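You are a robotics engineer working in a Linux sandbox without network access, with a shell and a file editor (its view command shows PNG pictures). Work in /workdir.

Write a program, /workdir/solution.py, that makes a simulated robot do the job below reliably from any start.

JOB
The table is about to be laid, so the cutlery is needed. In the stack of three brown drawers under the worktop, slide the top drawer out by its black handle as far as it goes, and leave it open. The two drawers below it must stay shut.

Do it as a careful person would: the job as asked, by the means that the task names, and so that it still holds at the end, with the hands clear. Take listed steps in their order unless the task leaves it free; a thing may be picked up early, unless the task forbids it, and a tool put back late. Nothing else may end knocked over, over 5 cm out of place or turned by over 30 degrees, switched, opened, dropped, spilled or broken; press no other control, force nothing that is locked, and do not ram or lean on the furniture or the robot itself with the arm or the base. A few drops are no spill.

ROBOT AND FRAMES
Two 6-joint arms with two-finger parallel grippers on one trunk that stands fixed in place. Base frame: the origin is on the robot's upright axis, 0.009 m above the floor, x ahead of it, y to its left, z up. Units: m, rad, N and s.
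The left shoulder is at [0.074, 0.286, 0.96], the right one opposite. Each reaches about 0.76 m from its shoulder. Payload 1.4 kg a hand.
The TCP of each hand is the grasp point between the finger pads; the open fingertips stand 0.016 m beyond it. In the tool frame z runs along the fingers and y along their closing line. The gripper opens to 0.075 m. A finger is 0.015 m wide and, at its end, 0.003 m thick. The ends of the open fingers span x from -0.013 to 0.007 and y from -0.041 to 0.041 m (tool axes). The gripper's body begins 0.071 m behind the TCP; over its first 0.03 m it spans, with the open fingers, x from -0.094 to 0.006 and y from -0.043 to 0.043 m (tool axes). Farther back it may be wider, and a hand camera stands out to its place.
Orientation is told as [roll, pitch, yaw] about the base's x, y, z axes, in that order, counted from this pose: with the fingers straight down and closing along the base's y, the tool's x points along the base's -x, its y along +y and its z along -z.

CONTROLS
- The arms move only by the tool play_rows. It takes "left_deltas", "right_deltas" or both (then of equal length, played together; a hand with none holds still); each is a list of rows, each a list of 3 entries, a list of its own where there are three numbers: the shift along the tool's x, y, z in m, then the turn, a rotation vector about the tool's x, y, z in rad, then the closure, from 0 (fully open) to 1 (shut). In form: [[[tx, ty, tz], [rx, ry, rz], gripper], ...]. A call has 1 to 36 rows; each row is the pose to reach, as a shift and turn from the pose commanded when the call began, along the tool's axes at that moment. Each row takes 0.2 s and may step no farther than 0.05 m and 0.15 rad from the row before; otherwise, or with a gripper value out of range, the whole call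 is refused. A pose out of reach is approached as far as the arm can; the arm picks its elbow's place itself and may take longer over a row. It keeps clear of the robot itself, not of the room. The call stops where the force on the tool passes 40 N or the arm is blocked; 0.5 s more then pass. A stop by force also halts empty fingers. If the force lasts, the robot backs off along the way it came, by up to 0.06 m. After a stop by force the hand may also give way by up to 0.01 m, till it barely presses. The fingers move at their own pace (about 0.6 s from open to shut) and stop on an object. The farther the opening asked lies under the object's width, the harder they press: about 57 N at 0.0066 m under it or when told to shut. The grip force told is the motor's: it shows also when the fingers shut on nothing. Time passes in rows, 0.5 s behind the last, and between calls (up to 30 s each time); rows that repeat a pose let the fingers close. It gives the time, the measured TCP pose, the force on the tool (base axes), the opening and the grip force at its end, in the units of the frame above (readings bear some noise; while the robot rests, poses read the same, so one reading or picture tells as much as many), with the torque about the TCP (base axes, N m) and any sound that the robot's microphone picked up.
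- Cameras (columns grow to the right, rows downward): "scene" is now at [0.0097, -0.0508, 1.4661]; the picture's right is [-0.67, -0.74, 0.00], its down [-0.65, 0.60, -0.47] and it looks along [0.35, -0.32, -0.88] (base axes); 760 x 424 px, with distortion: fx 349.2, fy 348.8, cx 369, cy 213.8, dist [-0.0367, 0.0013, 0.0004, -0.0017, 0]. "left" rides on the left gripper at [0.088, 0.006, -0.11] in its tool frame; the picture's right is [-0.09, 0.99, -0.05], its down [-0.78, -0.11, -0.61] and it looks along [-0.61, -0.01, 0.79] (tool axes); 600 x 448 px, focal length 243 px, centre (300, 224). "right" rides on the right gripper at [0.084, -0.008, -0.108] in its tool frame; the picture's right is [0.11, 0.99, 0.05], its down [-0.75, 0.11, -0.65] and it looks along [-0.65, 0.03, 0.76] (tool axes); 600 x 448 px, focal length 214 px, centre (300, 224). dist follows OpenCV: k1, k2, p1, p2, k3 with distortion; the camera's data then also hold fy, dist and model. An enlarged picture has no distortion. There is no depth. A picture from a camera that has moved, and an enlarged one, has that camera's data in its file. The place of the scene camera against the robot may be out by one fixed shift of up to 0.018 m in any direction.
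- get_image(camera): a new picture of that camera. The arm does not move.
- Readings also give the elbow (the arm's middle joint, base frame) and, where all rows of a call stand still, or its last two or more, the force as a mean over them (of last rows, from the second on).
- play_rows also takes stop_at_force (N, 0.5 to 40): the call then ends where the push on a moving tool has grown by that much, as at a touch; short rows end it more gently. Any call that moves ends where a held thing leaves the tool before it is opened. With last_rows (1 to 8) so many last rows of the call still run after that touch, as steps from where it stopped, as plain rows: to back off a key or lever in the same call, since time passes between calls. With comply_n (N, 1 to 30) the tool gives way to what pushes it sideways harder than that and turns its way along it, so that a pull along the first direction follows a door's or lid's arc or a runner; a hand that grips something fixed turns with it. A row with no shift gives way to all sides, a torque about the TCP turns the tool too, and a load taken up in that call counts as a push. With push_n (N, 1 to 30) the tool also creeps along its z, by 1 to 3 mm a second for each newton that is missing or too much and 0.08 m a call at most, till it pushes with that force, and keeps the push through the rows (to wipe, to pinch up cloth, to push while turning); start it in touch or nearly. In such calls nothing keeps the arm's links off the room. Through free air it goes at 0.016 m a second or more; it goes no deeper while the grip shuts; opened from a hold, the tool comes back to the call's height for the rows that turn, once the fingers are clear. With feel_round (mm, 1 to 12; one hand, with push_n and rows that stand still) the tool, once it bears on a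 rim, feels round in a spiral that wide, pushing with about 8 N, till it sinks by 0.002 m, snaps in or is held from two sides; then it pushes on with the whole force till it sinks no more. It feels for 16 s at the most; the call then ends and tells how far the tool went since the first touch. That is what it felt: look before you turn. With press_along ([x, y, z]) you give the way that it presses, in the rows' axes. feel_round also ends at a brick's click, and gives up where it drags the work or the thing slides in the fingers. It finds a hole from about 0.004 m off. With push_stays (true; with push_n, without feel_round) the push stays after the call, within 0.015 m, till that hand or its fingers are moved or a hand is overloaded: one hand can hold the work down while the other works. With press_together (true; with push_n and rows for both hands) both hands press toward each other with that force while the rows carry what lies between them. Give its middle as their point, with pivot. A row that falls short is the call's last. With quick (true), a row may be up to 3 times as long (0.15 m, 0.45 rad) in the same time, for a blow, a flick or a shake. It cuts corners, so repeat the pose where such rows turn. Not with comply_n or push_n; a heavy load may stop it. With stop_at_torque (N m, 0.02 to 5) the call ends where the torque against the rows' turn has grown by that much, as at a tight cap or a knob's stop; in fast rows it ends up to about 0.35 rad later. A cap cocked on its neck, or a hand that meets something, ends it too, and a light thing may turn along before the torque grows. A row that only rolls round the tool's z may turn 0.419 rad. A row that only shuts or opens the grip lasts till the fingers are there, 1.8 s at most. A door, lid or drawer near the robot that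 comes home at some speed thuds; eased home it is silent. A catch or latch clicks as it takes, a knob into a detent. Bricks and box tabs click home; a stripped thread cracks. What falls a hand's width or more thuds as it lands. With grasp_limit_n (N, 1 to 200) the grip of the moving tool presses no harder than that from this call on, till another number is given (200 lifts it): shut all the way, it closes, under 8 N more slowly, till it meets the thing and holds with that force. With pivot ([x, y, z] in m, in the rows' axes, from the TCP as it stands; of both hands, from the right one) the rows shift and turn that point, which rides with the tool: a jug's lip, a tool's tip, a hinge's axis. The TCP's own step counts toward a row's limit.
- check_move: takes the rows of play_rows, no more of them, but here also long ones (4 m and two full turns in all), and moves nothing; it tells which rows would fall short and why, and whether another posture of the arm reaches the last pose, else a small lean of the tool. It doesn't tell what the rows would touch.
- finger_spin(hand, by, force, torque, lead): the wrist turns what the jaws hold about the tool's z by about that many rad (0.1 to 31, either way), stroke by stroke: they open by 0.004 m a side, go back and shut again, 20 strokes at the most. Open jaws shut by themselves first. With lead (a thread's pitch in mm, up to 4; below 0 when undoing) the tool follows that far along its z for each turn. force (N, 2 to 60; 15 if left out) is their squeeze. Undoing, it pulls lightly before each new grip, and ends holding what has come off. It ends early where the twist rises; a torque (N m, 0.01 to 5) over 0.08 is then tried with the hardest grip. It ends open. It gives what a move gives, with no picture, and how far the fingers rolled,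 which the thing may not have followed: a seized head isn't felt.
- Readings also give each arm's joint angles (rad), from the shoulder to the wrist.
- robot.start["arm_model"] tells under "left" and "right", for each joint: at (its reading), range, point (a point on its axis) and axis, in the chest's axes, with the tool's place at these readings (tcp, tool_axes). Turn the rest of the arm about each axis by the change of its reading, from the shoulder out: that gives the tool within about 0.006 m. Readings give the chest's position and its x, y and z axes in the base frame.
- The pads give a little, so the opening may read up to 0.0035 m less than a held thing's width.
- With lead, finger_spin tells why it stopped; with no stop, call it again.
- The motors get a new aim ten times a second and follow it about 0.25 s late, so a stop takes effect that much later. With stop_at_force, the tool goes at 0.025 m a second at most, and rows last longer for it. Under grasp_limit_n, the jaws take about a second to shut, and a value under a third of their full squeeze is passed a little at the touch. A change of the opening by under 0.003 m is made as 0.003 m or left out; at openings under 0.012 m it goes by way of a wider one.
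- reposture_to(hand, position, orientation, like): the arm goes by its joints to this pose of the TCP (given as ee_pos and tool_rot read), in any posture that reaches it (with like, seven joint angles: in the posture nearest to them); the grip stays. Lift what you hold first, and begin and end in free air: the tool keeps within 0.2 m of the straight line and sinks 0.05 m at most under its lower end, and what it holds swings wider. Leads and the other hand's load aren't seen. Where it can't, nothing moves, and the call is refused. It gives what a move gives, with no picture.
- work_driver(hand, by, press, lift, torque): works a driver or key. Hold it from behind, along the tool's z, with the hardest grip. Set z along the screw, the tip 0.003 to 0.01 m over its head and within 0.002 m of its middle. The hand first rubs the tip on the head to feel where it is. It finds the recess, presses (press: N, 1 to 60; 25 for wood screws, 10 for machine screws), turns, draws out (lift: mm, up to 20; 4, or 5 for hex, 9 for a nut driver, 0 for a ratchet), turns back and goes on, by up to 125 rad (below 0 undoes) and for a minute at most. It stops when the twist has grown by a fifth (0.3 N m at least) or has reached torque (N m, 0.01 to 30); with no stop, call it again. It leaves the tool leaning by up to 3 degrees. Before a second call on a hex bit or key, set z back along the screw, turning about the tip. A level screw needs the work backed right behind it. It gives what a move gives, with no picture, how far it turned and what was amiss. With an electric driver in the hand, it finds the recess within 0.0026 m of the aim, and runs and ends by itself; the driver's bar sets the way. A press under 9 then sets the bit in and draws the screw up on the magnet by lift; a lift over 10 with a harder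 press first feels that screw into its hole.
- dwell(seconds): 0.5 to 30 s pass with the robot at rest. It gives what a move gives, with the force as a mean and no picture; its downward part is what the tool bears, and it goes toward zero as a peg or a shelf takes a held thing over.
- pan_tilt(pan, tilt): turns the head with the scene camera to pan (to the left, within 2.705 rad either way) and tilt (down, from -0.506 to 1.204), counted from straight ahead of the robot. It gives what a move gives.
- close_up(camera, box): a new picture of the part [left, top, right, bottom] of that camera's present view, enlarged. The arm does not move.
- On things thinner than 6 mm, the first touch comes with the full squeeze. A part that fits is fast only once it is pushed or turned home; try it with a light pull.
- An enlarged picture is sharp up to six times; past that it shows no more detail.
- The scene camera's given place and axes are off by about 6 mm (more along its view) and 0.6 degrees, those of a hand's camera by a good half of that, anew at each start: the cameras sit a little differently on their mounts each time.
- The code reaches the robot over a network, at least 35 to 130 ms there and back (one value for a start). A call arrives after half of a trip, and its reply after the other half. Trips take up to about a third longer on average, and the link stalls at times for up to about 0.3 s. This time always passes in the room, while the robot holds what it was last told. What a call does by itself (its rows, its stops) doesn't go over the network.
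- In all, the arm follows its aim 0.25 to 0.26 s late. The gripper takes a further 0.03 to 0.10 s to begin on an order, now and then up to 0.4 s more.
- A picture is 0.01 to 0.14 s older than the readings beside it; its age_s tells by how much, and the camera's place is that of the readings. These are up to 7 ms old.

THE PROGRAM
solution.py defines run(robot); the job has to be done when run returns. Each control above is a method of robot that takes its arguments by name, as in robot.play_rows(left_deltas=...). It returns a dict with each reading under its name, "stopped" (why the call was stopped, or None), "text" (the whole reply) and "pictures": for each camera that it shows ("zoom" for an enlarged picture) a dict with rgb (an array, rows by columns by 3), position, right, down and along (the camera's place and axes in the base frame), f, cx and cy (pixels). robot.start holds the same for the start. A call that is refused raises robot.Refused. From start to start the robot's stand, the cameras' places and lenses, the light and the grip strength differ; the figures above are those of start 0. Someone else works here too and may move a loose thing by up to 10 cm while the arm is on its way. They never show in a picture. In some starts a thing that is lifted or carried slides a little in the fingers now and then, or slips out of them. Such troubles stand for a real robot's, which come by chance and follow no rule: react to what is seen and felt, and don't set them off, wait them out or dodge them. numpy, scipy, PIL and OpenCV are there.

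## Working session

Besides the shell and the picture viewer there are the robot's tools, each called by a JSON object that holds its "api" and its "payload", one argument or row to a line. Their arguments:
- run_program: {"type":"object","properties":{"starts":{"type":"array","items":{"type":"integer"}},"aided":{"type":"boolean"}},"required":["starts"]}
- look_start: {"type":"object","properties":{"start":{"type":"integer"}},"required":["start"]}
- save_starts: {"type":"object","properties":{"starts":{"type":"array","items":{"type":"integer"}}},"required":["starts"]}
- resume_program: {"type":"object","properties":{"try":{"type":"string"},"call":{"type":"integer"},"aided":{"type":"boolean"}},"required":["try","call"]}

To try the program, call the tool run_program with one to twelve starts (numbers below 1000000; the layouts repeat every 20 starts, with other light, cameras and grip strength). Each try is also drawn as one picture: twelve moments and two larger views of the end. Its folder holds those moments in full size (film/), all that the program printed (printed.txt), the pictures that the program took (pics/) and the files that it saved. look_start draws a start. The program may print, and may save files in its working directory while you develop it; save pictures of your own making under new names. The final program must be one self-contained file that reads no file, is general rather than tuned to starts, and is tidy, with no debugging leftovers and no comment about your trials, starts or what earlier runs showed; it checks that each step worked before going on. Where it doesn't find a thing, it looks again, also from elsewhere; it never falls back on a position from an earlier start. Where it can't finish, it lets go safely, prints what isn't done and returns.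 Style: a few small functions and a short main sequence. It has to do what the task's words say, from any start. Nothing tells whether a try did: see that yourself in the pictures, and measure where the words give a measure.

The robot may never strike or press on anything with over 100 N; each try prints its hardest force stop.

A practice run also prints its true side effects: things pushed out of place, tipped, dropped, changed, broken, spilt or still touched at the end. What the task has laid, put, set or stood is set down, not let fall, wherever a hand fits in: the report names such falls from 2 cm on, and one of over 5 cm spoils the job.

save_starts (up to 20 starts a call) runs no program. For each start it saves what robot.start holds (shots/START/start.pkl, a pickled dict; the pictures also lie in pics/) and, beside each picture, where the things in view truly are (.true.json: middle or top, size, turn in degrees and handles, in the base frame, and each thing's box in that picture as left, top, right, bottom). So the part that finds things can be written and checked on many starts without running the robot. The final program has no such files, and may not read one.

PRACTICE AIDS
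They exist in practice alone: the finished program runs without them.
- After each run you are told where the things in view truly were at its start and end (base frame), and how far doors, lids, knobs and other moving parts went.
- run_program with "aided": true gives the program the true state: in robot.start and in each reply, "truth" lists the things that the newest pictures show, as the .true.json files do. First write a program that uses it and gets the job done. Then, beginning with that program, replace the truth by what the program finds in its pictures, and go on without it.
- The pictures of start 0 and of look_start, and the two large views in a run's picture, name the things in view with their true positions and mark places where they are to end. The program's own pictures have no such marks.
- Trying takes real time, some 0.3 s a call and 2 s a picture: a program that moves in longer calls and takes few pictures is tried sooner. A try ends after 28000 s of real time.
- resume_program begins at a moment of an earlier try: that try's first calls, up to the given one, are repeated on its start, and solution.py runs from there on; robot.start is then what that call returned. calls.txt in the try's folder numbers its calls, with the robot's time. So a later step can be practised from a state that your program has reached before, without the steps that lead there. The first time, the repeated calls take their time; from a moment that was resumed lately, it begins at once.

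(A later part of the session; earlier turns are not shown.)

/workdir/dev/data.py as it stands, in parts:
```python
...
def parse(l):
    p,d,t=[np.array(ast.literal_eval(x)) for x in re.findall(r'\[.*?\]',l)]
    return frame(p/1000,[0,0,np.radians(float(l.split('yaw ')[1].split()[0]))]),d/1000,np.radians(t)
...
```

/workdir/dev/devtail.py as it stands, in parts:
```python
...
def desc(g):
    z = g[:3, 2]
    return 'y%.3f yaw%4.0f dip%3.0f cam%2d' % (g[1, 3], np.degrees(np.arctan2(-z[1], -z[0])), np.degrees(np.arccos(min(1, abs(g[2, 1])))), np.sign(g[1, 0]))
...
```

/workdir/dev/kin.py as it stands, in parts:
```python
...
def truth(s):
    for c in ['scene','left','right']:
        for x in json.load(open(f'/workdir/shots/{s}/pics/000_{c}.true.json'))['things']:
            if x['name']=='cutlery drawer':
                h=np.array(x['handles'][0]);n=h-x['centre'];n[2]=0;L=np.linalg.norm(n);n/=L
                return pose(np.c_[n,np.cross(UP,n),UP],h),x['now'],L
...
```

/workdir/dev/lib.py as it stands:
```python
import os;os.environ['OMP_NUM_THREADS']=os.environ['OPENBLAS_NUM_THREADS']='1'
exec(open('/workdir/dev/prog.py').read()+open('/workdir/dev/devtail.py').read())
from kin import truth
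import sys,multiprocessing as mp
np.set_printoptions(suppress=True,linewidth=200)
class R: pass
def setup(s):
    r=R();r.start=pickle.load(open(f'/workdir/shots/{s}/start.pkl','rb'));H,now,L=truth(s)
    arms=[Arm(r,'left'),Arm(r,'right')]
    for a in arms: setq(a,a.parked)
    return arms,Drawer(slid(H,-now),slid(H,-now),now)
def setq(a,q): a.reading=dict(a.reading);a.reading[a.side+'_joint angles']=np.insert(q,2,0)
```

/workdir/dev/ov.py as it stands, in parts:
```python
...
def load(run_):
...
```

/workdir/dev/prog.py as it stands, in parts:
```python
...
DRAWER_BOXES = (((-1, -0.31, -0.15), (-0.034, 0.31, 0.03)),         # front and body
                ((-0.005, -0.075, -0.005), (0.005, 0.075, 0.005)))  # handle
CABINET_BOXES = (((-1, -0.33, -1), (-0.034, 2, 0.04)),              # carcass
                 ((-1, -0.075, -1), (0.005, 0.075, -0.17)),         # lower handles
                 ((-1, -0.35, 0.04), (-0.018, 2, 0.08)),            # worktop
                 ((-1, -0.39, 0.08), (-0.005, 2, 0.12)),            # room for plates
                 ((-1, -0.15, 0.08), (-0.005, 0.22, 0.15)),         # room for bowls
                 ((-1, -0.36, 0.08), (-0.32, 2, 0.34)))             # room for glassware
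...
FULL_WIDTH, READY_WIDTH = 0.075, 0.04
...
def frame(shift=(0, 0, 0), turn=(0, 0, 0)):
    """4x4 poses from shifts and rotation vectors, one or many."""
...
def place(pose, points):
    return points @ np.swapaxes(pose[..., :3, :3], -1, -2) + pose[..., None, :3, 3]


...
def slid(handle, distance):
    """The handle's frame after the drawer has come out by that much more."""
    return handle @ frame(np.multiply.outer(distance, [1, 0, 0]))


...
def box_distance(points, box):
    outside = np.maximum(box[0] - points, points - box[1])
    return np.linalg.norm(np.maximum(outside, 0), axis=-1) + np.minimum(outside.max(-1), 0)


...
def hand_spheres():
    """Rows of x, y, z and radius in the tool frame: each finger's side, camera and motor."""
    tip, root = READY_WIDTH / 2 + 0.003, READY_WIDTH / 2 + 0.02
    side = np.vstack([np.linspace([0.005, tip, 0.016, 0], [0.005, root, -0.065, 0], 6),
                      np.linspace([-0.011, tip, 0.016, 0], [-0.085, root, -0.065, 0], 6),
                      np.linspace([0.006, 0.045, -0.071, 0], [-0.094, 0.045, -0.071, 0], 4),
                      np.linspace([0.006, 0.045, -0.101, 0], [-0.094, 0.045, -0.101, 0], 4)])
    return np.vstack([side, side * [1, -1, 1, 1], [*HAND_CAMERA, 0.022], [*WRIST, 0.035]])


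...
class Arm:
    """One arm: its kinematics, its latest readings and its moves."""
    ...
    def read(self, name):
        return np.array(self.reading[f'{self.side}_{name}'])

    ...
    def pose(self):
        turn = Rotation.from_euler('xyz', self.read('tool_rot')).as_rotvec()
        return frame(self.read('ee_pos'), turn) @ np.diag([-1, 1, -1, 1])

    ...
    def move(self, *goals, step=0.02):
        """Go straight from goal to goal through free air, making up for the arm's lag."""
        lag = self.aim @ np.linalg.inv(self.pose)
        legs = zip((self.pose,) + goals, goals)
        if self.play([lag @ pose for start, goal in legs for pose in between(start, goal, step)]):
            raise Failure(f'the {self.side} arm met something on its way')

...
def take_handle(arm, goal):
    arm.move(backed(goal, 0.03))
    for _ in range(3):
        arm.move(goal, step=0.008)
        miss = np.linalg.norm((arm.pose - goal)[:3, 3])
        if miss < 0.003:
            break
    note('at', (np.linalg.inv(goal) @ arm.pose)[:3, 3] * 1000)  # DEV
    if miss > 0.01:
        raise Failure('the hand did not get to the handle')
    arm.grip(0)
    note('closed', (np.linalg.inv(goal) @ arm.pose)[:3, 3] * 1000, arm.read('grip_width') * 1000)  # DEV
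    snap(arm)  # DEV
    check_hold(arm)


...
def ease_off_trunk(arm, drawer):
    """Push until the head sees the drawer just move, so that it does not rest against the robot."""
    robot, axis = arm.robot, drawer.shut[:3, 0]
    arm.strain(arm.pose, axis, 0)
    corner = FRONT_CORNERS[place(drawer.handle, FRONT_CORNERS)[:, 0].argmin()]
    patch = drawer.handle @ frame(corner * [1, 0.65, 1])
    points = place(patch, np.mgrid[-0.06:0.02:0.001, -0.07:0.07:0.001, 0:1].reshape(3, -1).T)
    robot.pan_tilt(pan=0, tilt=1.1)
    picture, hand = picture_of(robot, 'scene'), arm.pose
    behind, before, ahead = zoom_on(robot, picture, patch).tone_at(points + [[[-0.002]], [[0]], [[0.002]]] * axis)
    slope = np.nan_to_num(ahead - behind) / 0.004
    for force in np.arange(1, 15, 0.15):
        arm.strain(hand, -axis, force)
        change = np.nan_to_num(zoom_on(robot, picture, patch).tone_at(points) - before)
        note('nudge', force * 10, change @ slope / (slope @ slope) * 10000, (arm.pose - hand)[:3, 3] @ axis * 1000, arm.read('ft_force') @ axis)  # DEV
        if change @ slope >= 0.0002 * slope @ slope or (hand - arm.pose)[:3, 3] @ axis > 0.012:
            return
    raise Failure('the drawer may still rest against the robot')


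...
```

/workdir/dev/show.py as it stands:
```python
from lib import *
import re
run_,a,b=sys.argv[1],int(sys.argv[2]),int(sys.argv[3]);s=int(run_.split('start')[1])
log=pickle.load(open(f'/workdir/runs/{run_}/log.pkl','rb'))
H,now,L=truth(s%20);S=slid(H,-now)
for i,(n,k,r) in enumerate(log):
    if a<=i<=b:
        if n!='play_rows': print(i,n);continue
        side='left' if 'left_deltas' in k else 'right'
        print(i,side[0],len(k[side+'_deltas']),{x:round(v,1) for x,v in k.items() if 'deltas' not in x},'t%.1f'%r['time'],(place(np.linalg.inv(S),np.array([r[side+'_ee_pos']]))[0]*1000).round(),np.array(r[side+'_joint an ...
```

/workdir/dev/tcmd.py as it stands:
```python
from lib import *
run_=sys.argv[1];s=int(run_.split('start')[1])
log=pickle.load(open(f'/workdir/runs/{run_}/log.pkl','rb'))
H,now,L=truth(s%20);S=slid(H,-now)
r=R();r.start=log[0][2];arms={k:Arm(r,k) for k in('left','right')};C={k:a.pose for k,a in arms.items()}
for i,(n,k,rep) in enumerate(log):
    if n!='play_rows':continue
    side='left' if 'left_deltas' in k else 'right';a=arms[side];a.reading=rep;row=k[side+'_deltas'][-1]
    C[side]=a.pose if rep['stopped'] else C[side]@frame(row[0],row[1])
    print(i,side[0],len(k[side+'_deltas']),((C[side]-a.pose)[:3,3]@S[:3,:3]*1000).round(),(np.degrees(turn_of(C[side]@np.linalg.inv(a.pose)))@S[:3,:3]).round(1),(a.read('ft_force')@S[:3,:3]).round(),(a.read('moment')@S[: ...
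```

View /workdir/pics/ov.png

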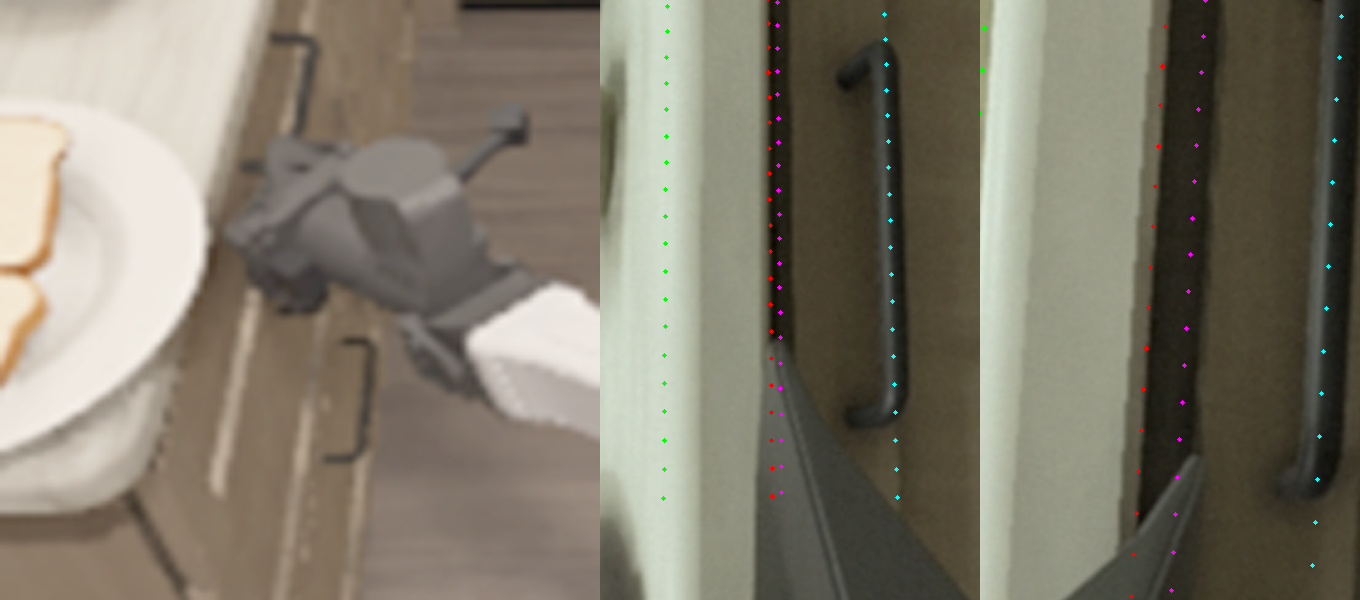

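```bash
cd /workdir/dev && python3 tcmd.py 012_start52 | sed -n 22,26p;  python3 show.py 012_start52 31 38; cat > tgap.py <<'E'
from data import *
for d in [d for a in sys.argv[1:] for d in sorted(glob.glob(f'/workdir/runs/{a}*'))]:
    log=pickle.load(open(d+'/log.pkl','rb'));r=R();r.start=log[0][2]
    F=[parse(x) for x in open(d+'/notes.txt') if x.startswith('fit 3')]
    I=[(i,k['camera']) for i,(n,k,rep) in enumerate(log) if n=='close_up' and k['camera']!='scene']
    if not I or not F:continue
    (H,_,t),(i,side)=F[0],I[0];arm=Arm(r,side);arm.reading=log[i-2][2];now=truth(int(d.split('start')[1])%20)[1]
    sp=hand_spheres();o=[]
    for T in (arm.pose,arm.pose@frame(turn=t)):
        P=place(np.linalg.inv(slid(H,-now))@T,sp[:,:3]);g=box_distance(P,CABINET_BOXES[2])-sp[:,3];o.append(f'{g.min()*1000:.0f}@{(sp[g.argmin(),:3]*1000).round().astype(int)}')
    P=place(np.linalg.inv(H)@T,sp[:,:3])
    if now<.02:print(d[-11:],desc(np.linalg.inv(H)@arm.pose),'top',*o,'front %.0f'%((box_distance(P,DRAWER_BOXES[0])-sp[:,3]).min()*1000),(arm.read('ft_force')@H[:3,:3]).round(),(arm.read('moment')@H[:3,:3]).round(1))
E
python3 tgap.py 007 009 010 011 012
```

```text
35 r 1 [0. 1. 3.] [-1.   0.5 -0.8] [-8. 12. -6.] [-0.1 -0.1  0.1] 0.0398
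36 r 2 [-0.  2. 12.] [-0.1  0.8 -0.6] [-1.  2. -2.] [-0.1  0.  -0. ] 0.0398
37 r 4 [1. 1. 4.] [-1.8  1.1 -0.7] [-1.  2.  0.] [ 0.5  0.1 -0.1] 0.0107
39 r 3 [19. 14. -4.] [-2.4  0.1 -2.8] [-6.  3.  0.] [ 0.6  0.2 -0.2] 0.0102
40 r 3 [ 40.  27. -10.] [-3.  -0.7 -4.9] [-17.  14.   0.] [ 0.2  0.2 -0. ] 0.0102
31 r 4 {} t81.7 [ 20. -93.  28.] [ 0.62  1.3   1.07 -0.64  1.47  1.54] [ 2. -3.  2.] 0.0398 
32 get_image
33 r 1 {} t85.8 [ 16. -87.  23.] [ 0.62  1.33  1.   -0.58  1.48  1.54] [  8. -11.   4.] 0.0398 
34 r 4 {} t87.1 [ -6. -63.  15.] [ 0.63  1.6   0.46 -0.31  1.48  1.54] [  7. -11.   4.] 0.0398 
35 r 1 {} t88.1 [ -2. -64.   5.] [ 0.63  1.58  0.53 -0.35  1.5   1.55] [-8. 12. -6.] 0.0398 
36 r 2 {} t89.0 [ -2. -64.  10.] [ 0.63  1.57  0.54 -0.35  1.49  1.55] [-1.  2. -2.] 0.0398 
37 r 4 {} t90.6 [ -4. -63.  18.] [ 0.63  1.56  0.54 -0.36  1.49  1.52] [-1.  2.  0.] 0.0107 
38 close_up
/009_start1 y-0.024 yaw -12 dip 30 cam 1 top 13@[-41 -30 -16] 13@[-41 -30 -16] front 6 [16.  5.  4.] [-0.   0.1 -0.1]
009_start14 y0.000 yaw  -0 dip 20 cam 1 top 17@[-26 -26   0] 17@[  5 -26   0] front 10 [15.  6.  4.] [-0.1  0.1 -0.1]
009_start15 y-0.023 yaw   0 dip 40 cam 1 top 13@[-41 -30 -16] 12@[  5 -30 -16] front 6 [16.  7.  1.] [-0.   0.1 -0.1]
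010_start32 y-0.065 yaw -35 dip 10 cam 1 top 6@[-55 -33 -33] 6@[-55 -33 -33] front 8 [ 7. -9.  4.] [0.1 0.1 0. ]
011_start35 y-0.026 yaw -11 dip 30 cam 1 top 14@[-41 -30 -16] 14@[-41 -30 -16] front 8 [10.  4.  2.] [-0.  0. -0.]
011_start41 y-0.024 yaw -12 dip 30 cam 1 top 14@[-41 -30 -16] 16@[  5 -26   0] front 9 [3. 1. 1.] [-0.   0.1 -0.1]
011_start46 y-0.065 yaw -40 dip 10 cam-1 top 16@[ 5 26  0] 16@[ 5 26  0] front 12 [ 10. -11.   5.] [0.1 0.1 0. ]
011_start50 y0.025 yaw  47 dip 40 cam 1 top 13@[  5 -33 -33] 14@[  5 -33 -33] front 7 [ 0. -4. -2.] [-0.1  0.1 -0. ]
011_start52 y-0.060 yaw -34 dip 10 cam 1 top 8@[-41 -30 -16] 7@[-55 -33 -33] front 11 [ 20. -13.   5.] [0.3 0.9 2. ]
011_start54 y0.002 yaw  -0 dip 20 cam 1 top 17@[-26 -26   0] 18@[  5 -26   0] front 10 [14.  6.  3.] [-0.1  0.1 -0.1]
011_start55 y-0.025 yaw  -0 dip 40 cam 1 top 13@[-41 -30 -16] 13@[  5 -30 -16] front 7 [15.  6.  2.] [-0.   0.1  0. ]
012_start35 y-0.025 yaw -11 dip 30 cam 1 top 14@[-41 -30 -16] 14@[-41 -30 -16] front 8 [12.  6.  2.] [-0.   0.1 -0. ]
012_start52 y-0.060 yaw -35 dip 10 cam 1 top 8@[-41 -30 -16] 8@[-55 -33 -33] front 11 [ 24. -17.   6.] [0.3 1.  2.3]
012_start55 y-0.024 yaw   0 dip 40 cam 1 top 13@[-41 -30 -16] 13@[  5 -30 -16] front 7 [10.  4.  1.] [-0.   0.1 -0. ]
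```

```bash
cd /workdir/dev && cat tplan.py | head -30; python3 tplan.py > /tmp/before.txt; python3 - <<'E'
s=open('prog.py').read()
def rep(a,b):
    global s
    assert s.count(a)==1,(s.count(a),a)
    s=s.replace(a,b)
i=s.index("    tip, root = READY_WIDTH");j=s.index("    return np.vstack([side, side *")
s=s[:i]+'''    tip, root, margin = READY_WIDTH / 2 + 0.003, READY_WIDTH / 2 + 0.02, 0.007
    side = np.vstack([np.linspace([0.005, tip, 0.016, 0], [0.005, root, -0.065, 0], 6),
                      np.linspace([-0.011, tip, 0.016, 0], [-0.085, root, -0.065, margin], 6),
                      np.linspace([0.006, 0.045, -0.071, 0], [-0.094, 0.045, -0.071, margin], 4),
                      np.linspace([0.006, 0.045, -0.101, 0], [-0.094, 0.045, -0.101, margin], 4)])
'''+s[j:]
rep("    for _ in range(3):\n        arm.move(goal","    for _ in range(4):\n        arm.move(goal")
rep("if miss > 0.01:","if miss > 0.012:")
rep(">= 0.0002 * slope",">= 0.0003 * slope")
open('prog.py','w').write(s)
E
python3 tplan.py > /tmp/after.txt; cat /tmp/after.txt | cut -c1-200; echo; diff /tmp/before.txt /tmp/after.txt | grep '^<' | cut -c1-200
```

```text
from lib import *
def one(s):
    arms,d=setup(s);out=[]
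    d.shut=frame([0,0,.007])@d.shut
    if len(sys.argv)>1: d.opening=0
    for k in range(3):
        t=time.time()
        try:p=best_plan(arms,d,grasp_choices())
        except Failure: out.append(f'{s} NONE');break
        a=p.arm;NOTES.clear()
        ql,ml=a.inverse(d.handle@look_poses(p.grasp))
        route(a,ql[0],d)
        st=np.array([0,p.stroke]);q,_=a.inverse(slid(d.handle,st)@p.grasp)
        l=f'{s} {a.side[0]} '+desc(p.grasp)+' %.2f-%.2f sc%.1f '%(d.opening,d.opening+p.stroke,p.score)+f'j3 {q[0,2]:.2f} gap {(np.array(a.gaps(q,d,st)).min(1)*1000).round()} look {(ml*1000).round()}'
        d.opening=min(.39,d.opening+p.stroke)
        setq(a,a.inverse((d.handle@backed(p.grasp))[None])[0][0]);route(a,a.parked,d);setq(a,a.parked)
        out.append(l+' '+' '.join(n.split(']')[1] for n in NOTES)+' %.0fs'%(time.time()-t))
        if d.opening>=.39:break
    return '\n'.join(out)
for l in mp.Pool(2).map(one,range(20)):print(l)
0 r y-0.025 yaw  25 dip 40 cam 1 0.06-0.42 sc16.6 j3 1.07 gap [ 6. 59.] look [0. 0.]  89.8 len 2.3 2.2  25.8 len 2.9 2.6 6s
1 l y-0.025 yaw  -0 dip 40 cam 1 0.00-0.42 sc15.2 j3 0.58 gap [ 7. 14.] look [0. 0.]  61.3 len 2.7 2.6  25.7 len 3.1 2.6 7s
2 r y0.025 yaw  42 dip 20 cam 1 0.04-0.42 sc16.4 j3 0.88 gap [12. 44.] look [0. 0.]  90.0 len 2.8 2.6  20.6 len 3.6 3.1 5s
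3 l y0.000 yaw  -0 dip 20 cam 1 0.05-0.42 sc18.4 j3 0.84 gap [11. 46.] look [0. 0.]  98.9 len 3.0 2.9  26.6 len 3.4 3.1 7s
4 r y-0.025 yaw  -0 dip 20 cam-1 0.07-0.42 sc17.9 j3 0.67 gap [11. 37.] look [0. 0.]  96.5 len 3.1 3.0  26.6 len 3.7 3.4 7s
5 l y-0.025 yaw -12 dip 30 cam 1 0.06-0.42 sc17.5 j3 0.98 gap [ 7. 46.] look [0. 0.]  104.4 len 2.7 2.6  25.6 len 2.8 2.5 7s
6 r y-0.065 yaw -40 dip 10 cam-1 0.00-0.42 sc15.9 j3 0.74 gap [12. 31.] look [0. 0.]  61.1 len 3.4 3.3  20.0 len 3.5 3.4 6s
7 l y-0.025 yaw  -0 dip 20 cam 1 0.04-0.42 sc18.3 j3 0.93 gap [11. 52.] look [0. 0.]  101.2 len 3.0 2.9  26.6 len 3.4 3.1 7s
8 r y0.000 yaw  -0 dip 20 cam-1 0.07-0.42 sc18.5 j3 1.30 gap [11. 65.] look [0. 0.]  106.8 len 3.0 2.9  26.6 len 3.2 2.9 7s
9 l y-0.065 yaw -50 dip 10 cam-1 0.06-0.18 sc5.0 j3 1.38 gap [12. 37.] look [0. 0.]  25.1 len 3.1 2.7  20.2 len 3.6 3.0 5s
9 r y-0.065 yaw -40 dip 10 cam-1 0.18-0.42 sc16.5 j3 1.03 gap [12. 50.] look [0. 0.]  94.1 len 3.3 3.2  20.0 len 3.5 3.3 6s
10 r y0.000 yaw  48 dip 40 cam 1 0.00-0.38 sc12.4 j3 2.12 gap [ 7. 62.] look [0. 0.]  38.1 len 2.0 1.6  21.6 len 3.5 2.8 4s
10 l y0.000 yaw  10 dip 10 cam 1 0.38-0.42 sc18.3 j3 1.52 gap [14. 72.] look [0. 0.]  103.9 len 2.9 2.9  25.4 len 3.4 3.3 6s
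11 l y-0.025 yaw -12 dip 30 cam 1 0.05-0.42 sc17.5 j3 0.74 gap [ 7. 50.] look [0. 0.]  99.7 len 2.7 2.7  25.6 len 2.9 2.6 7s
12 r y-0.065 yaw -30 dip  0 cam 1 0.00-0.42 sc14.6 j3 0.56 gap [10. 15.] look [0. 0.]  79.1 len 3.3 3.2  22.3 len 3.7 3.5 6s
13 l y-0.065 yaw -50 dip 10 cam-1 0.07-0.17 sc4.2 j3 1.23 gap [12. 28.] look [0. 0.]  38.2 len 3.0 2.7  20.2 len 3.6 3.0 5s
13 r y-0.065 yaw -25 dip  0 cam 1 0.17-0.42 sc15.6 j3 0.82 gap [11. 28.] look [0. 0.]  79.2 len 3.3 3.2  22.2 len 3.7 3.5 6s
14 l y0.000 yaw  -0 dip 20 cam 1 0.00-0.42 sc17.9 j3 0.64 gap [11. 38.] look [0. 0.]  71.0 len 3.0 2.9  26.6 len 3.3 3.1 7s
15 l y-0.025 yaw -12 dip 30 cam 1 0.00-0.42 sc16.7 j3 0.88 gap [ 7. 21.] look [0. 0.]  65.4 len 2.6 2.6  25.6 len 2.2 2.0 6s
16 r y-0.065 yaw -25 dip 10 cam 1 0.07-0.42 sc16.2 j3 0.91 gap [ 9. 40.] look [0. 0.]  92.7 len 3.1 3.0  21.2 len 3.5 3.3 5s
17 r y-0.065 yaw -35 dip 10 cam-1 0.07-0.42 sc16.7 j3 1.01 gap [12. 48.] look [0. 0.]  94.1 len 3.3 3.2  20.0 len 3.4 3.2 6s
18 r y-0.065 yaw -45 dip 20 cam-1 0.07-0.42 sc16.3 j3 0.84 gap [11. 46.] look [0. 0.]  97.6 len 3.2 3.1  19.5 len 3.3 3.1 6s
19 r y-0.065 yaw -35 dip 10 cam-1 0.03-0.42 sc16.6 j3 0.98 gap [12. 45.] look [0. 0.]  93.1 len 3.4 3.3  20.0 len 3.5 3.2 6s

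< 1 l y-0.025 yaw  -0 dip 40 cam 1 0.00-0.42 sc15.2 j3 0.58 gap [ 7. 14.] look [0. 0.]  61.3 len 2.7 2.6  25.7 len 3.1 2.6 6s
< 2 r y0.025 yaw  42 dip 20 cam 1 0.04-0.42 sc16.4 j3 0.88 gap [12. 44.] look [0. 0.]  90.0 len 2.8 2.6  20.6 len 3.5 3.1 5s
< 12 r y-0.065 yaw -30 dip  0 cam 1 0.00-0.42 sc14.7 j3 0.56 gap [11. 15.] look [0. 0.]  79.1 len 3.3 3.2  22.3 len 3.7 3.5 6s
< 13 l y-0.065 yaw -50 dip 10 cam-1 0.07-0.17 sc4.2 j3 1.23 gap [12. 28.] look [0. 0.]  38.2 len 3.0 2.7  20.2 len 3.5 3.0 5s
< 16 r y-0.065 yaw -25 dip 10 cam 1 0.07-0.42 sc16.2 j3 0.91 gap [ 9. 40.] look [0. 0.]  92.7 len 3.1 3.0  21.2 len 3.5 3.3 6s
```

```bash
cd /workdir; cat dev/prog.py dev/devtail.py > solution.py
```

```text
(no output)
```

{"api": "run_program", "payload": {
  "starts": [52,72,92,53,66,56,57,58,59,42,61,70]
}}

```text
start 52: the program ran to its end; ended at 82 s after 39 calls; force stops 0; side effects: none; picture: runs/013_start52/film.png
truly, at the start (base frame, m): cutlery drawer middle [0.699, 0.421, 0.742], slid to 0.0 (shut 0.0, open 0.39); carafe middle [0.412, 0.59, 1.036], turned -138.0 degrees; slice of bread middle [0.405, 0.315, 0.929]; dinner plate middle [0.463, 0.321, 0.923], turned -85.0 degrees; slice of bread middle [0.518, 0.326, 0.929]; wine glass middle [0.555, 0.667, 1.021], turned -109.0 degrees; water jug middle [0.45, 0.793, 1.016], turned 11.0 degrees
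truly, at the end (base frame, m): cutlery drawer middle [0.708, 0.031, 0.742], slid to 0.39 (shut 0.0, open 0.39); carafe middle [0.412, 0.59, 1.036], turned -138.0 degrees; slice of bread middle [0.405, 0.315, 0.929]; dinner plate middle [0.463, 0.321, 0.923], turned -85.0 degrees; slice of bread middle [0.518, 0.326, 0.929]; water jug middle [0.45, 0.793, 1.016], turned 11.0 degrees; wine glass middle [0.555, 0.667, 1.021], turned -109.0 degrees
truly, parts that move: cutlery drawer slides from 0 (shut) to 390 (open) mm: 0 at the start, 0 to 390 on the way, 390 at the end; middle drawer slides from 0 (shut) to 390 (open) mm: 0 at the start, 0 to 0 on the way, 0 at the end
The top drawer is out as far as it goes, 0.40 m.

start 72: the program ran to its end; ended at 87 s after 41 calls; force stops 0; side effects: none; picture: runs/013_start72/film.png
truly, at the start (base frame, m): cutlery drawer middle [0.699, 0.421, 0.742], slid to 0.0 (shut 0.0, open 0.39); carafe middle [0.412, 0.59, 1.036], turned -138.0 degrees; slice of bread middle [0.405, 0.315, 0.929]; dinner plate middle [0.463, 0.321, 0.923], turned -85.0 degrees; slice of bread middle [0.518, 0.326, 0.929]; wine glass middle [0.555, 0.667, 1.021], turned -109.0 degrees; water jug middle [0.45, 0.793, 1.016], turned 11.0 degrees
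truly, at the end (base frame, m): cutlery drawer middle [0.708, 0.031, 0.742], slid to 0.39 (shut 0.0, open 0.39); carafe middle [0.412, 0.59, 1.036], turned -138.0 degrees; slice of bread middle [0.405, 0.315, 0.929]; dinner plate middle [0.463, 0.321, 0.923], turned -85.0 degrees; slice of bread middle [0.518, 0.326, 0.929]; water jug middle [0.45, 0.793, 1.016], turned 11.0 degrees; wine glass middle [0.555, 0.667, 1.021], turned -109.0 degrees
truly, parts that move: cutlery drawer slides from 0 (shut) to 390 (open) mm: 0 at the start, 0 to 390 on the way, 390 at the end; middle drawer slides from 0 (shut) to 390 (open) mm: 0 at the start, 0 to 0 on the way, 0 at the end
The top drawer is out as far as it goes, 0.39 m.

start 92: the program ran to its end; ended at 83 s after 39 calls; force stops 0; side effects: none; picture: runs/013_start92/film.png
truly, at the start (base frame, m): cutlery drawer middle [0.699, 0.421, 0.742], slid to 0.0 (shut 0.0, open 0.39); carafe middle [0.412, 0.59, 1.036], turned -138.0 degrees; slice of bread middle [0.405, 0.315, 0.929]; dinner plate middle [0.463, 0.321, 0.923], turned -85.0 degrees; slice of bread middle [0.518, 0.326, 0.929]; wine glass middle [0.555, 0.667, 1.021], turned -109.0 degrees; water jug middle [0.45, 0.793, 1.016], turned 11.0 degrees
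truly, at the end (base frame, m): cutlery drawer middle [0.708, 0.031, 0.742], slid to 0.39 (shut 0.0, open 0.39); carafe middle [0.412, 0.59, 1.036], turned -138.0 degrees; slice of bread middle [0.405, 0.315, 0.929]; dinner plate middle [0.463, 0.321, 0.923], turned -85.0 degrees; slice of bread middle [0.518, 0.326, 0.929]; water jug middle [0.45, 0.793, 1.016], turned 11.0 degrees; wine glass middle [0.555, 0.667, 1.021], turned -109.0 degrees
truly, parts that move: cutlery drawer slides from 0 (shut) to 390 (open) mm: 0 at the start, 0 to 390 on the way, 390 at the end; middle drawer slides from 0 (shut) to 390 (open) mm: 0 at the start, 0 to 0 on the way, 0 at the end
The top drawer is out as far as it goes, 0.39 m.

start 53: the program ran to its end; ended at 127 s after 57 calls; force stops 0; side effects: none; picture: runs/013_start53/film.png
truly, at the start (base frame, m): cutlery drawer middle [0.693, 0.468, 0.738], slid to 0.069 (shut 0.0, open 0.39); slice of bread middle [0.455, 0.469, 0.925]; dinner plate middle [0.495, 0.512, 0.919], turned -43.0 degrees; carafe middle [0.383, 0.767, 1.031], turned -61.0 degrees; slice of bread middle [0.534, 0.552, 0.924]; fork middle [0.484, 0.437, 0.724], turned 94.0 degrees; fork middle [0.518, 0.433, 0.724], turned 94.0 degrees; wine glass middle [0.552, 0.771, 1.016], turned -72.0 degrees; spoon middle [0.579, 0.449, 0.722], turned 94.0 degrees; water jug middle [0.404, 0.925, 1.011], turned 40.0 degrees
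truly, at the end (base frame, m): cutlery drawer middle [0.714, 0.148, 0.738], slid to 0.39 (shut 0.0, open 0.39); slice of bread middle [0.455, 0.469, 0.925]; dinner plate middle [0.495, 0.512, 0.919], turned -43.0 degrees; carafe middle [0.383, 0.767, 1.031], turned -61.0 degrees; slice of bread middle [0.534, 0.552, 0.924]
truly, parts that move: cutlery drawer slides from 0 (shut) to 390 (open) mm: 69 at the start, 68.9 to 390 on the way, 390 at the end
The top drawer is out as far as it goes, 0.40 m.

start 66: the program ran to its end; ended at 78 s after 37 calls; force stops 0; side effects: none; picture: runs/013_start66/film.png
truly, at the start (base frame, m): cutlery drawer middle [0.658, 0.444, 0.732], slid to 0.0 (shut 0.0, open 0.39); slice of bread middle [0.389, 0.413, 0.919]; carafe middle [0.362, 0.634, 1.025], turned -109.0 degrees; dinner plate middle [0.426, 0.368, 0.913], turned -141.0 degrees; slice of bread middle [0.461, 0.324, 0.919]; wine glass middle [0.512, 0.612, 1.01], turned -104.0 degrees; water jug middle [0.421, 0.824, 1.005], turned 10.0 degrees
truly, at the end (base frame, m): cutlery drawer middle [0.655, 0.054, 0.732], slid to 0.39 (shut 0.0, open 0.39); slice of bread middle [0.389, 0.413, 0.919]; carafe middle [0.362, 0.634, 1.025], turned -109.0 degrees; dinner plate middle [0.426, 0.368, 0.913], turned -141.0 degrees; slice of bread middle [0.461, 0.324, 0.919]; wine glass middle [0.512, 0.612, 1.01], turned -104.0 degrees; water jug middle [0.421, 0.824, 1.005], turned 10.0 degrees
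truly, parts that move: cutlery drawer slides from 0 (shut) to 390 (open) mm: 0 at the start, 0 to 390 on the way, 390 at the end; middle drawer slides from 0 (shut) to 390 (open) mm: 0 at the start, 0 to 0 on the way, 0 at the end
The top drawer is out as far as it goes, 0.39 m.

start 56: the program ran to its end; ended at 76 s after 35 calls; force stops 0; side effects: none; picture: runs/013_start56/film.png
truly, at the start (base frame, m): cutlery drawer middle [0.708, 0.404, 0.732], slid to 0.0736 (shut 0.0, open 0.39); slice of bread middle [0.41, 0.508, 0.919]; dinner plate middle [0.464, 0.487, 0.913], turned -112.0 degrees; slice of bread middle [0.516, 0.466, 0.919]; carafe middle [0.469, 0.714, 1.026], turned -92.0 degrees; fork middle [0.496, 0.407, 0.719], turned 84.0 degrees; fork middle [0.53, 0.398, 0.719], turned 84.0 degrees; wine glass middle [0.64, 0.657, 1.011], turned -56.0 degrees; spoon middle [0.592, 0.404, 0.717], turned 84.0 degrees
truly, at the end (base frame, m): cutlery drawer middle [0.677, 0.089, 0.732], slid to 0.39 (shut 0.0, open 0.39); slice of bread middle [0.41, 0.508, 0.919]; dinner plate middle [0.464, 0.487, 0.913], turned -112.0 degrees; slice of bread middle [0.516, 0.466, 0.919]; carafe middle [0.469, 0.714, 1.026], turned -92.0 degrees
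truly, parts that move: cutlery drawer slides from 0 (shut) to 390 (open) mm: 73.6 at the start, 73.5 to 390 on the way, 390 at the end; middle drawer slides from 0 (shut) to 390 (open) mm: 0 at the start, 0 to 0 on the way, 0 at the end
The top drawer is out as far as it goes, 0.39 m.

start 57: the program ran to its end; ended at 77 s after 35 calls; force stops 0; side effects: none; picture: runs/013_start57/film.png
truly, at the start (base frame, m): cutlery drawer middle [0.67, 0.372, 0.748], slid to 0.0731 (shut 0.0, open 0.39); slice of bread middle [0.39, 0.393, 0.934]; dinner plate middle [0.439, 0.425, 0.928], turned -57.0 degrees; slice of bread middle [0.487, 0.455, 0.934]; carafe middle [0.382, 0.685, 1.041], turned -100.0 degrees; wine glass middle [0.567, 0.604, 1.026], turned -92.0 degrees; fork middle [0.459, 0.355, 0.734], turned 90.0 degrees; fork middle [0.493, 0.349, 0.734], turned 90.0 degrees; water jug middle [0.475, 0.834, 1.021], turned 22.0 degrees; spoon middle [0.555, 0.361, 0.732], turned 90.0 degrees; cutlery tray middle [0.58, 0.361, 0.738], turned -90.0 degrees
truly, at the end (base frame, m): cutlery drawer middle [0.67, 0.056, 0.748], slid to 0.39 (shut 0.0, open 0.39); slice of bread middle [0.39, 0.393, 0.934]; dinner plate middle [0.439, 0.425, 0.928], turned -57.0 degrees; carafe middle [0.382, 0.685, 1.041], turned -100.0 degrees; slice of bread middle [0.487, 0.455, 0.934]; wine glass middle [0.567, 0.604, 1.026], turned -92.0 degrees; water jug middle [0.475, 0.834, 1.021], turned 22.0 degrees
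truly, parts that move: cutlery drawer slides from 0 (shut) to 390 (open) mm: 73.1 at the start, 73.1 to 390 on the way, 390 at the end
The top drawer is out as far as it goes, 0.40 m.

start 58: the program ran to its end; ended at 83 s after 38 calls; force stops 0; side effects: none; picture: runs/013_start58/film.png
truly, at the start (base frame, m): cutlery drawer middle [0.713, 0.393, 0.736], slid to 0.0676 (shut 0.0, open 0.39); slice of bread middle [0.449, 0.433, 0.923]; dinner plate middle [0.504, 0.412, 0.917], turned -111.0 degrees; carafe middle [0.45, 0.716, 1.029], turned -61.0 degrees; slice of bread middle [0.556, 0.391, 0.922]; fork middle [0.502, 0.398, 0.722], turned 84.0 degrees; fork middle [0.535, 0.388, 0.722], turned 84.0 degrees; wine glass middle [0.658, 0.642, 1.014], turned -37.0 degrees; water jug middle [0.503, 0.851, 1.009], turned -28.0 degrees; spoon middle [0.598, 0.393, 0.72], turned 84.0 degrees
truly, at the end (base frame, m): cutlery drawer middle [0.679, 0.072, 0.736], slid to 0.39 (shut 0.0, open 0.39); slice of bread middle [0.449, 0.433, 0.923]; dinner plate middle [0.504, 0.412, 0.917], turned -111.0 degrees; carafe middle [0.45, 0.716, 1.029], turned -61.0 degrees; slice of bread middle [0.556, 0.391, 0.922]
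truly, parts that move: cutlery drawer slides from 0 (shut) to 390 (open) mm: 67.6 at the start, 67.6 to 390 on the way, 390 at the end; middle drawer slides from 0 (shut) to 390 (open) mm: 0 at the start, 0 to 0 on the way, 0 at the end
The top drawer is out as far as it goes, 0.41 m.

start 59: the program ran to its end; ended at 81 s after 38 calls; force stops 0; side effects: none; picture: runs/013_start59/film.png
truly, at the start (base frame, m): cutlery drawer middle [0.654, 0.402, 0.741], slid to 0.0318 (shut 0.0, open 0.39); slice of bread middle [0.393, 0.336, 0.928]; dinner plate middle [0.449, 0.351, 0.922], turned -75.0 degrees; carafe middle [0.369, 0.674, 1.034], turned -106.0 degrees; slice of bread middle [0.503, 0.366, 0.928]; wine glass middle [0.491, 0.605, 1.019], turned -120.0 degrees; cutlery tray middle [0.564, 0.39, 0.731], turned -90.0 degrees; spoon middle [0.589, 0.384, 0.725], turned 90.0 degrees
truly, at the end (base frame, m): cutlery drawer middle [0.654, 0.044, 0.741], slid to 0.39 (shut 0.0, open 0.39); slice of bread middle [0.393, 0.336, 0.928]; carafe middle [0.369, 0.674, 1.034], turned -106.0 degrees; dinner plate middle [0.449, 0.351, 0.922], turned -75.0 degrees; slice of bread middle [0.503, 0.366, 0.928]; wine glass middle [0.491, 0.605, 1.019], turned -120.0 degrees
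truly, parts that move: cutlery drawer slides from 0 (shut) to 390 (open) mm: 31.8 at the start, 31.8 to 390 on the way, 390 at the end; middle drawer slides from 0 (shut) to 390 (open) mm: 0 at the start, 0 to 0 on the way, 0 at the end
The top drawer is out as far as it goes, 0.40 m.

start 42: the program ran to its end; ended at 83 s after 37 calls; force stops 0; side effects: none; picture: runs/013_start42/film.png
truly, at the start (base frame, m): cutlery drawer middle [0.918, -0.295, 0.739], slid to 0.0411 (shut 0.0, open 0.39); sink stopper middle [0.585, -0.446, 0.922], turned 120.0 degrees; drying rack link middle [0.534, -0.749, 0.911], turned to -0.0 degrees (shut 0.0, open 85.0); drying rack link middle [0.506, -0.774, 0.911], turned to -0.0 degrees (shut 0.0, open 85.0); drying rack link middle [0.562, -0.724, 0.911], turned to -0.0 degrees (shut 0.0, open 85.0); drying rack link middle [0.477, -0.799, 0.911], turned to 0.0 degrees (shut 0.0, open 85.0); drying rack link middle [0.59, -0.699, 0.911], turned to -0.0 degrees (shut 0.0, open 85.0); drying rack link middle [0.449, -0.824, 0.911], turned to 0.0 degrees (shut 0.0, open 85.0); drying rack link middle [0.618, -0.674, 0.911], turned to -0.0 degrees (shut 0.0, open 85.0); drying rack link middle [0.421, -0.849, 0.911], turned to -0.0 degrees (shut 0.0, open 85.0); drying rack link middle [0.646, -0.649, 0.911], turned to 0.0 degrees (shut 0.0, open 85.0); roll-up drying rack middle [0.393, -0.874, 0.912], turned 132.0 degrees
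truly, at the end (base frame, m): cutlery drawer middle [0.687, -0.034, 0.739], slid to 0.39 (shut 0.0, open 0.39); sink stopper middle [0.585, -0.446, 0.922], turned 120.0 degrees
truly, parts that move: cutlery drawer slides from 0 (shut) to 390 (open) mm: 41.1 at the start, 41 to 390 on the way, 390 at the end; drying rack link turns from 0 (shut) to 85 (open) degrees: -0 at the start, -0 to -0 on the way, -0 at the end; drying rack link turns from 0 (shut) to 85 (open) degrees: -0 at the start, -0 to -0 on the way, -0 at the end; drying rack link turns from 0 (shut) to 85 (open) degrees: -0 at the start, -0 to -0 on the way, -0 at the end; drying rack link turns from 0 (shut) to 85 (open) degrees: 0 at the start, 0 to 0 on the way, 0 at the end; drying rack link turns from 0 (shut) to 85 (open) degrees: -0 at the start, -0 to -0 on the way, -0 at the end; drying rack link turns from 0 (shut) to 85 (open) degrees: 0 at the start, 0 to 0 on the way, 0 at the end; drying rack link turns from 0 (shut) to 85 (open) degrees: -0 at the start, -0 to -0 on the way, -0 at the end
The top drawer is out as far as it goes, 0.39 m.

start 61: the program ran to its end; ended at 144 s after 120 calls; force stops 0; side effects: none; picture: runs/013_start61/film.png
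truly, at the start (base frame, m): cutlery drawer middle [0.828, -0.219, 0.735], slid to 0.0 (shut 0.0, open 0.39); sink stopper middle [0.519, -0.45, 0.917], turned 114.0 degrees; drying rack link middle [0.542, -0.647, 0.907], turned to -0.0 degrees (shut 0.0, open 85.0); drying rack link middle [0.518, -0.676, 0.907], turned to -0.0 degrees (shut 0.0, open 85.0); dish soap bar middle [0.605, -0.356, 0.923], turned 111.0 degrees; drying rack link middle [0.565, -0.618, 0.907], turned to -0.0 degrees (shut 0.0, open 85.0); drying rack link middle [0.495, -0.706, 0.907], turned to -0.0 degrees (shut 0.0, open 85.0); soap dish middle [0.605, -0.356, 0.91], turned 109.0 degrees; sponge middle [0.612, -0.522, 0.92]; drying rack link middle [0.589, -0.588, 0.907], turned to 0.0 degrees (shut 0.0, open 85.0); drying rack link middle [0.471, -0.735, 0.907], turned to -0.0 degrees (shut 0.0, open 85.0); drying rack link middle [0.448, -0.764, 0.907], turned to 0.0 degrees (shut 0.0, open 85.0); drying rack link middle [0.424, -0.794, 0.907], turned to 0.0 degrees (shut 0.0, open 85.0); drying rack link middle [0.4, -0.823, 0.907], turned to -0.0 degrees (shut 0.0, open 85.0)
truly, at the end (base frame, m): cutlery drawer middle [0.524, 0.025, 0.735], slid to 0.3898 (shut 0.0, open 0.39); sink stopper middle [0.519, -0.45, 0.917], turned 114.0 degrees; drying rack link middle [0.495, -0.706, 0.907], turned to -0.0 degrees (shut 0.0, open 85.0); drying rack link middle [0.518, -0.676, 0.907], turned to -0.0 degrees (shut 0.0, open 85.0); drying rack link middle [0.471, -0.735, 0.907], turned to -0.0 degrees (shut 0.0, open 85.0); drying rack link middle [0.542, -0.647, 0.907], turned to -0.0 degrees (shut 0.0, open 85.0); drying rack link middle [0.448, -0.764, 0.907], turned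 to 0.0 degrees (shut 0.0, open 85.0); drying rack link middle [0.565, -0.618, 0.907], turned to -0.0 degrees (shut 0.0, open 85.0); drying rack link middle [0.424, -0.794, 0.907], turned to 0.0 degrees (shut 0.0, open 85.0); drying rack link middle [0.589, -0.588, 0.907], turned to 0.0 degrees (shut 0.0, open 85.0); drying rack link middle [0.4, -0.823, 0.907], turned to -0.0 degrees (shut 0.0, open 85.0); sponge middle [0.612, -0.522, 0.92]; dish soap bar middle [0.605, -0.356, 0.923], turned 111.0 degrees; soap dish middle [0.605, -0.356, 0.91], turned 109.0 degrees; roll-up drying rack middle [0.377, -0.852, 0.907], turned 141.0 degrees
truly, parts that move: cutlery drawer slides from 0 (shut) to 390 (open) mm: 0 at the start, 0 to 390 on the way, 389.8 at the end; drying rack link turns from 0 (shut) to 85 (open) degrees: -0 at the start, -0 to -0 on the way, -0 at the end; drying rack link turns from 0 (shut) to 85 (open) degrees: -0 at the start, -0 to -0 on the way, -0 at the end; drying rack link turns from 0 (shut) to 85 (open) degrees: -0 at the start, -0 to -0 on the way, -0 at the end; drying rack link turns from 0 (shut) to 85 (open) degrees: -0 at the start, -0 to -0 on the way, -0 at the end; drying rack link turns from 0 (shut) to 85 (open) degrees: 0 at the start, 0 to 0 on the way, 0 at the end; drying rack link turns from 0 (shut) to 85 (open) degrees: -0 at the start, -0 to -0 on the way, -0 at the end; drying rack link turns from 0 (shut) to 85 (open) degrees: 0 at the start, 0 to 0 on the way, 0 at the end
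The top drawer is out as far as it goes, 0.39 m.

start 70: the program ran to its end; ended at 123 s after 56 calls; force stops 0; side effects: none; picture: runs/013_start70/film.png
truly, at the start (base frame, m): cutlery drawer middle [0.522, -0.663, 0.744], slid to 0.0 (shut 0.0, open 0.39); sink stopper middle [0.183, -0.516, 0.926], turned 112.0 degrees; sponge middle [0.198, -0.674, 0.928]; dish soap bar middle [0.314, -0.597, 0.932], turned 127.0 degrees; soap dish middle [0.314, -0.597, 0.919], turned 125.0 degrees; drying rack link middle [0.085, -0.714, 0.916], turned to 0.0 degrees (shut 0.0, open 85.0); drying rack link middle [0.047, -0.715, 0.916], turned to -0.0 degrees (shut 0.0, open 85.0); drying rack link middle [0.01, -0.716, 0.916], turned to -0.0 degrees (shut 0.0, open 85.0); drying rack link middle [-0.028, -0.716, 0.916], turned to -0.0 degrees (shut 0.0, open 85.0); drying rack link middle [-0.066, -0.717, 0.916], turned to -0.0 degrees (shut 0.0, open 85.0); tumbler middle [0.253, -0.827, 0.958], turned 102.0 degrees; drying rack link middle [-0.103, -0.718, 0.916], turned to -0.0 degrees (shut 0.0, open 85.0); cereal bowl middle [0.506, -0.545, 0.946], turned 138.0 degrees; drying rack link middle [-0.141, -0.718, 0.916], turned to 0.0 degrees (shut 0.0, open 85.0); teaspoon middle [0.38, -0.901, 0.919], turned -149.0 degrees
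truly, at the end (base frame, m): cutlery drawer middle [0.516, -0.273, 0.744], slid to 0.39 (shut 0.0, open 0.39); sink stopper middle [0.183, -0.516, 0.926], turned 112.0 degrees; dish soap bar middle [0.314, -0.597, 0.932], turned 127.0 degrees; soap dish middle [0.314, -0.597, 0.919], turned 125.0 degrees; sponge middle [0.198, -0.674, 0.928]; drying rack link middle [0.085, -0.714, 0.916], turned to 0.0 degrees (shut 0.0, open 85.0); drying rack link middle [0.047, -0.715, 0.916], turned to -0.0 degrees (shut 0.0, open 85.0); cereal bowl middle [0.506, -0.545, 0.946], turned 138.0 degrees; whisk middle [0.263, -0.288, 0.741], turned -83.0 degrees; tongs middle [0.355, -0.312, 0.729], turned -91.0 degrees; tumbler middle [0.253, -0.827, 0.958], turned 102.0 degrees; teaspoon middle [0.45, -0.258, 0.726], turned -86.0 degrees
truly, parts that move: cutlery drawer slides from 0 (shut) to 390 (open) mm: 0 at the start, 0 to 390 on the way, 390 at the end; drying rack link turns from 0 (shut) to 85 (open) degrees: 0 at the start, 0 to 0 on the way, 0 at the end; drying rack link turns from 0 (shut) to 85 (open) degrees: -0 at the start, -0 to -0 on the way, -0 at the end; drying rack link turns from 0 (shut) to 85 (open) degrees: -0 at the start, -0 to -0 on the way, -0 at the end; drying rack link turns from 0 (shut) to 85 (open) degrees: -0 at the start, -0 to -0 on the way, -0 at the end; drying rack link turns from 0 (shut) to 85 (open) degrees: -0 at the start, -0 to -0 on the way, -0 at the end; drying rack link turns from 0 (shut) to 85 (open) degrees: -0 at the start, -0 to -0 on the way, -0 at the end; drying rack link turns from 0 (shut) to 85 (open) degrees: 0 at the start, 0 to 0 on the way, 0 at the end
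The top drawer is out as far as it goes, 0.39 m.
```

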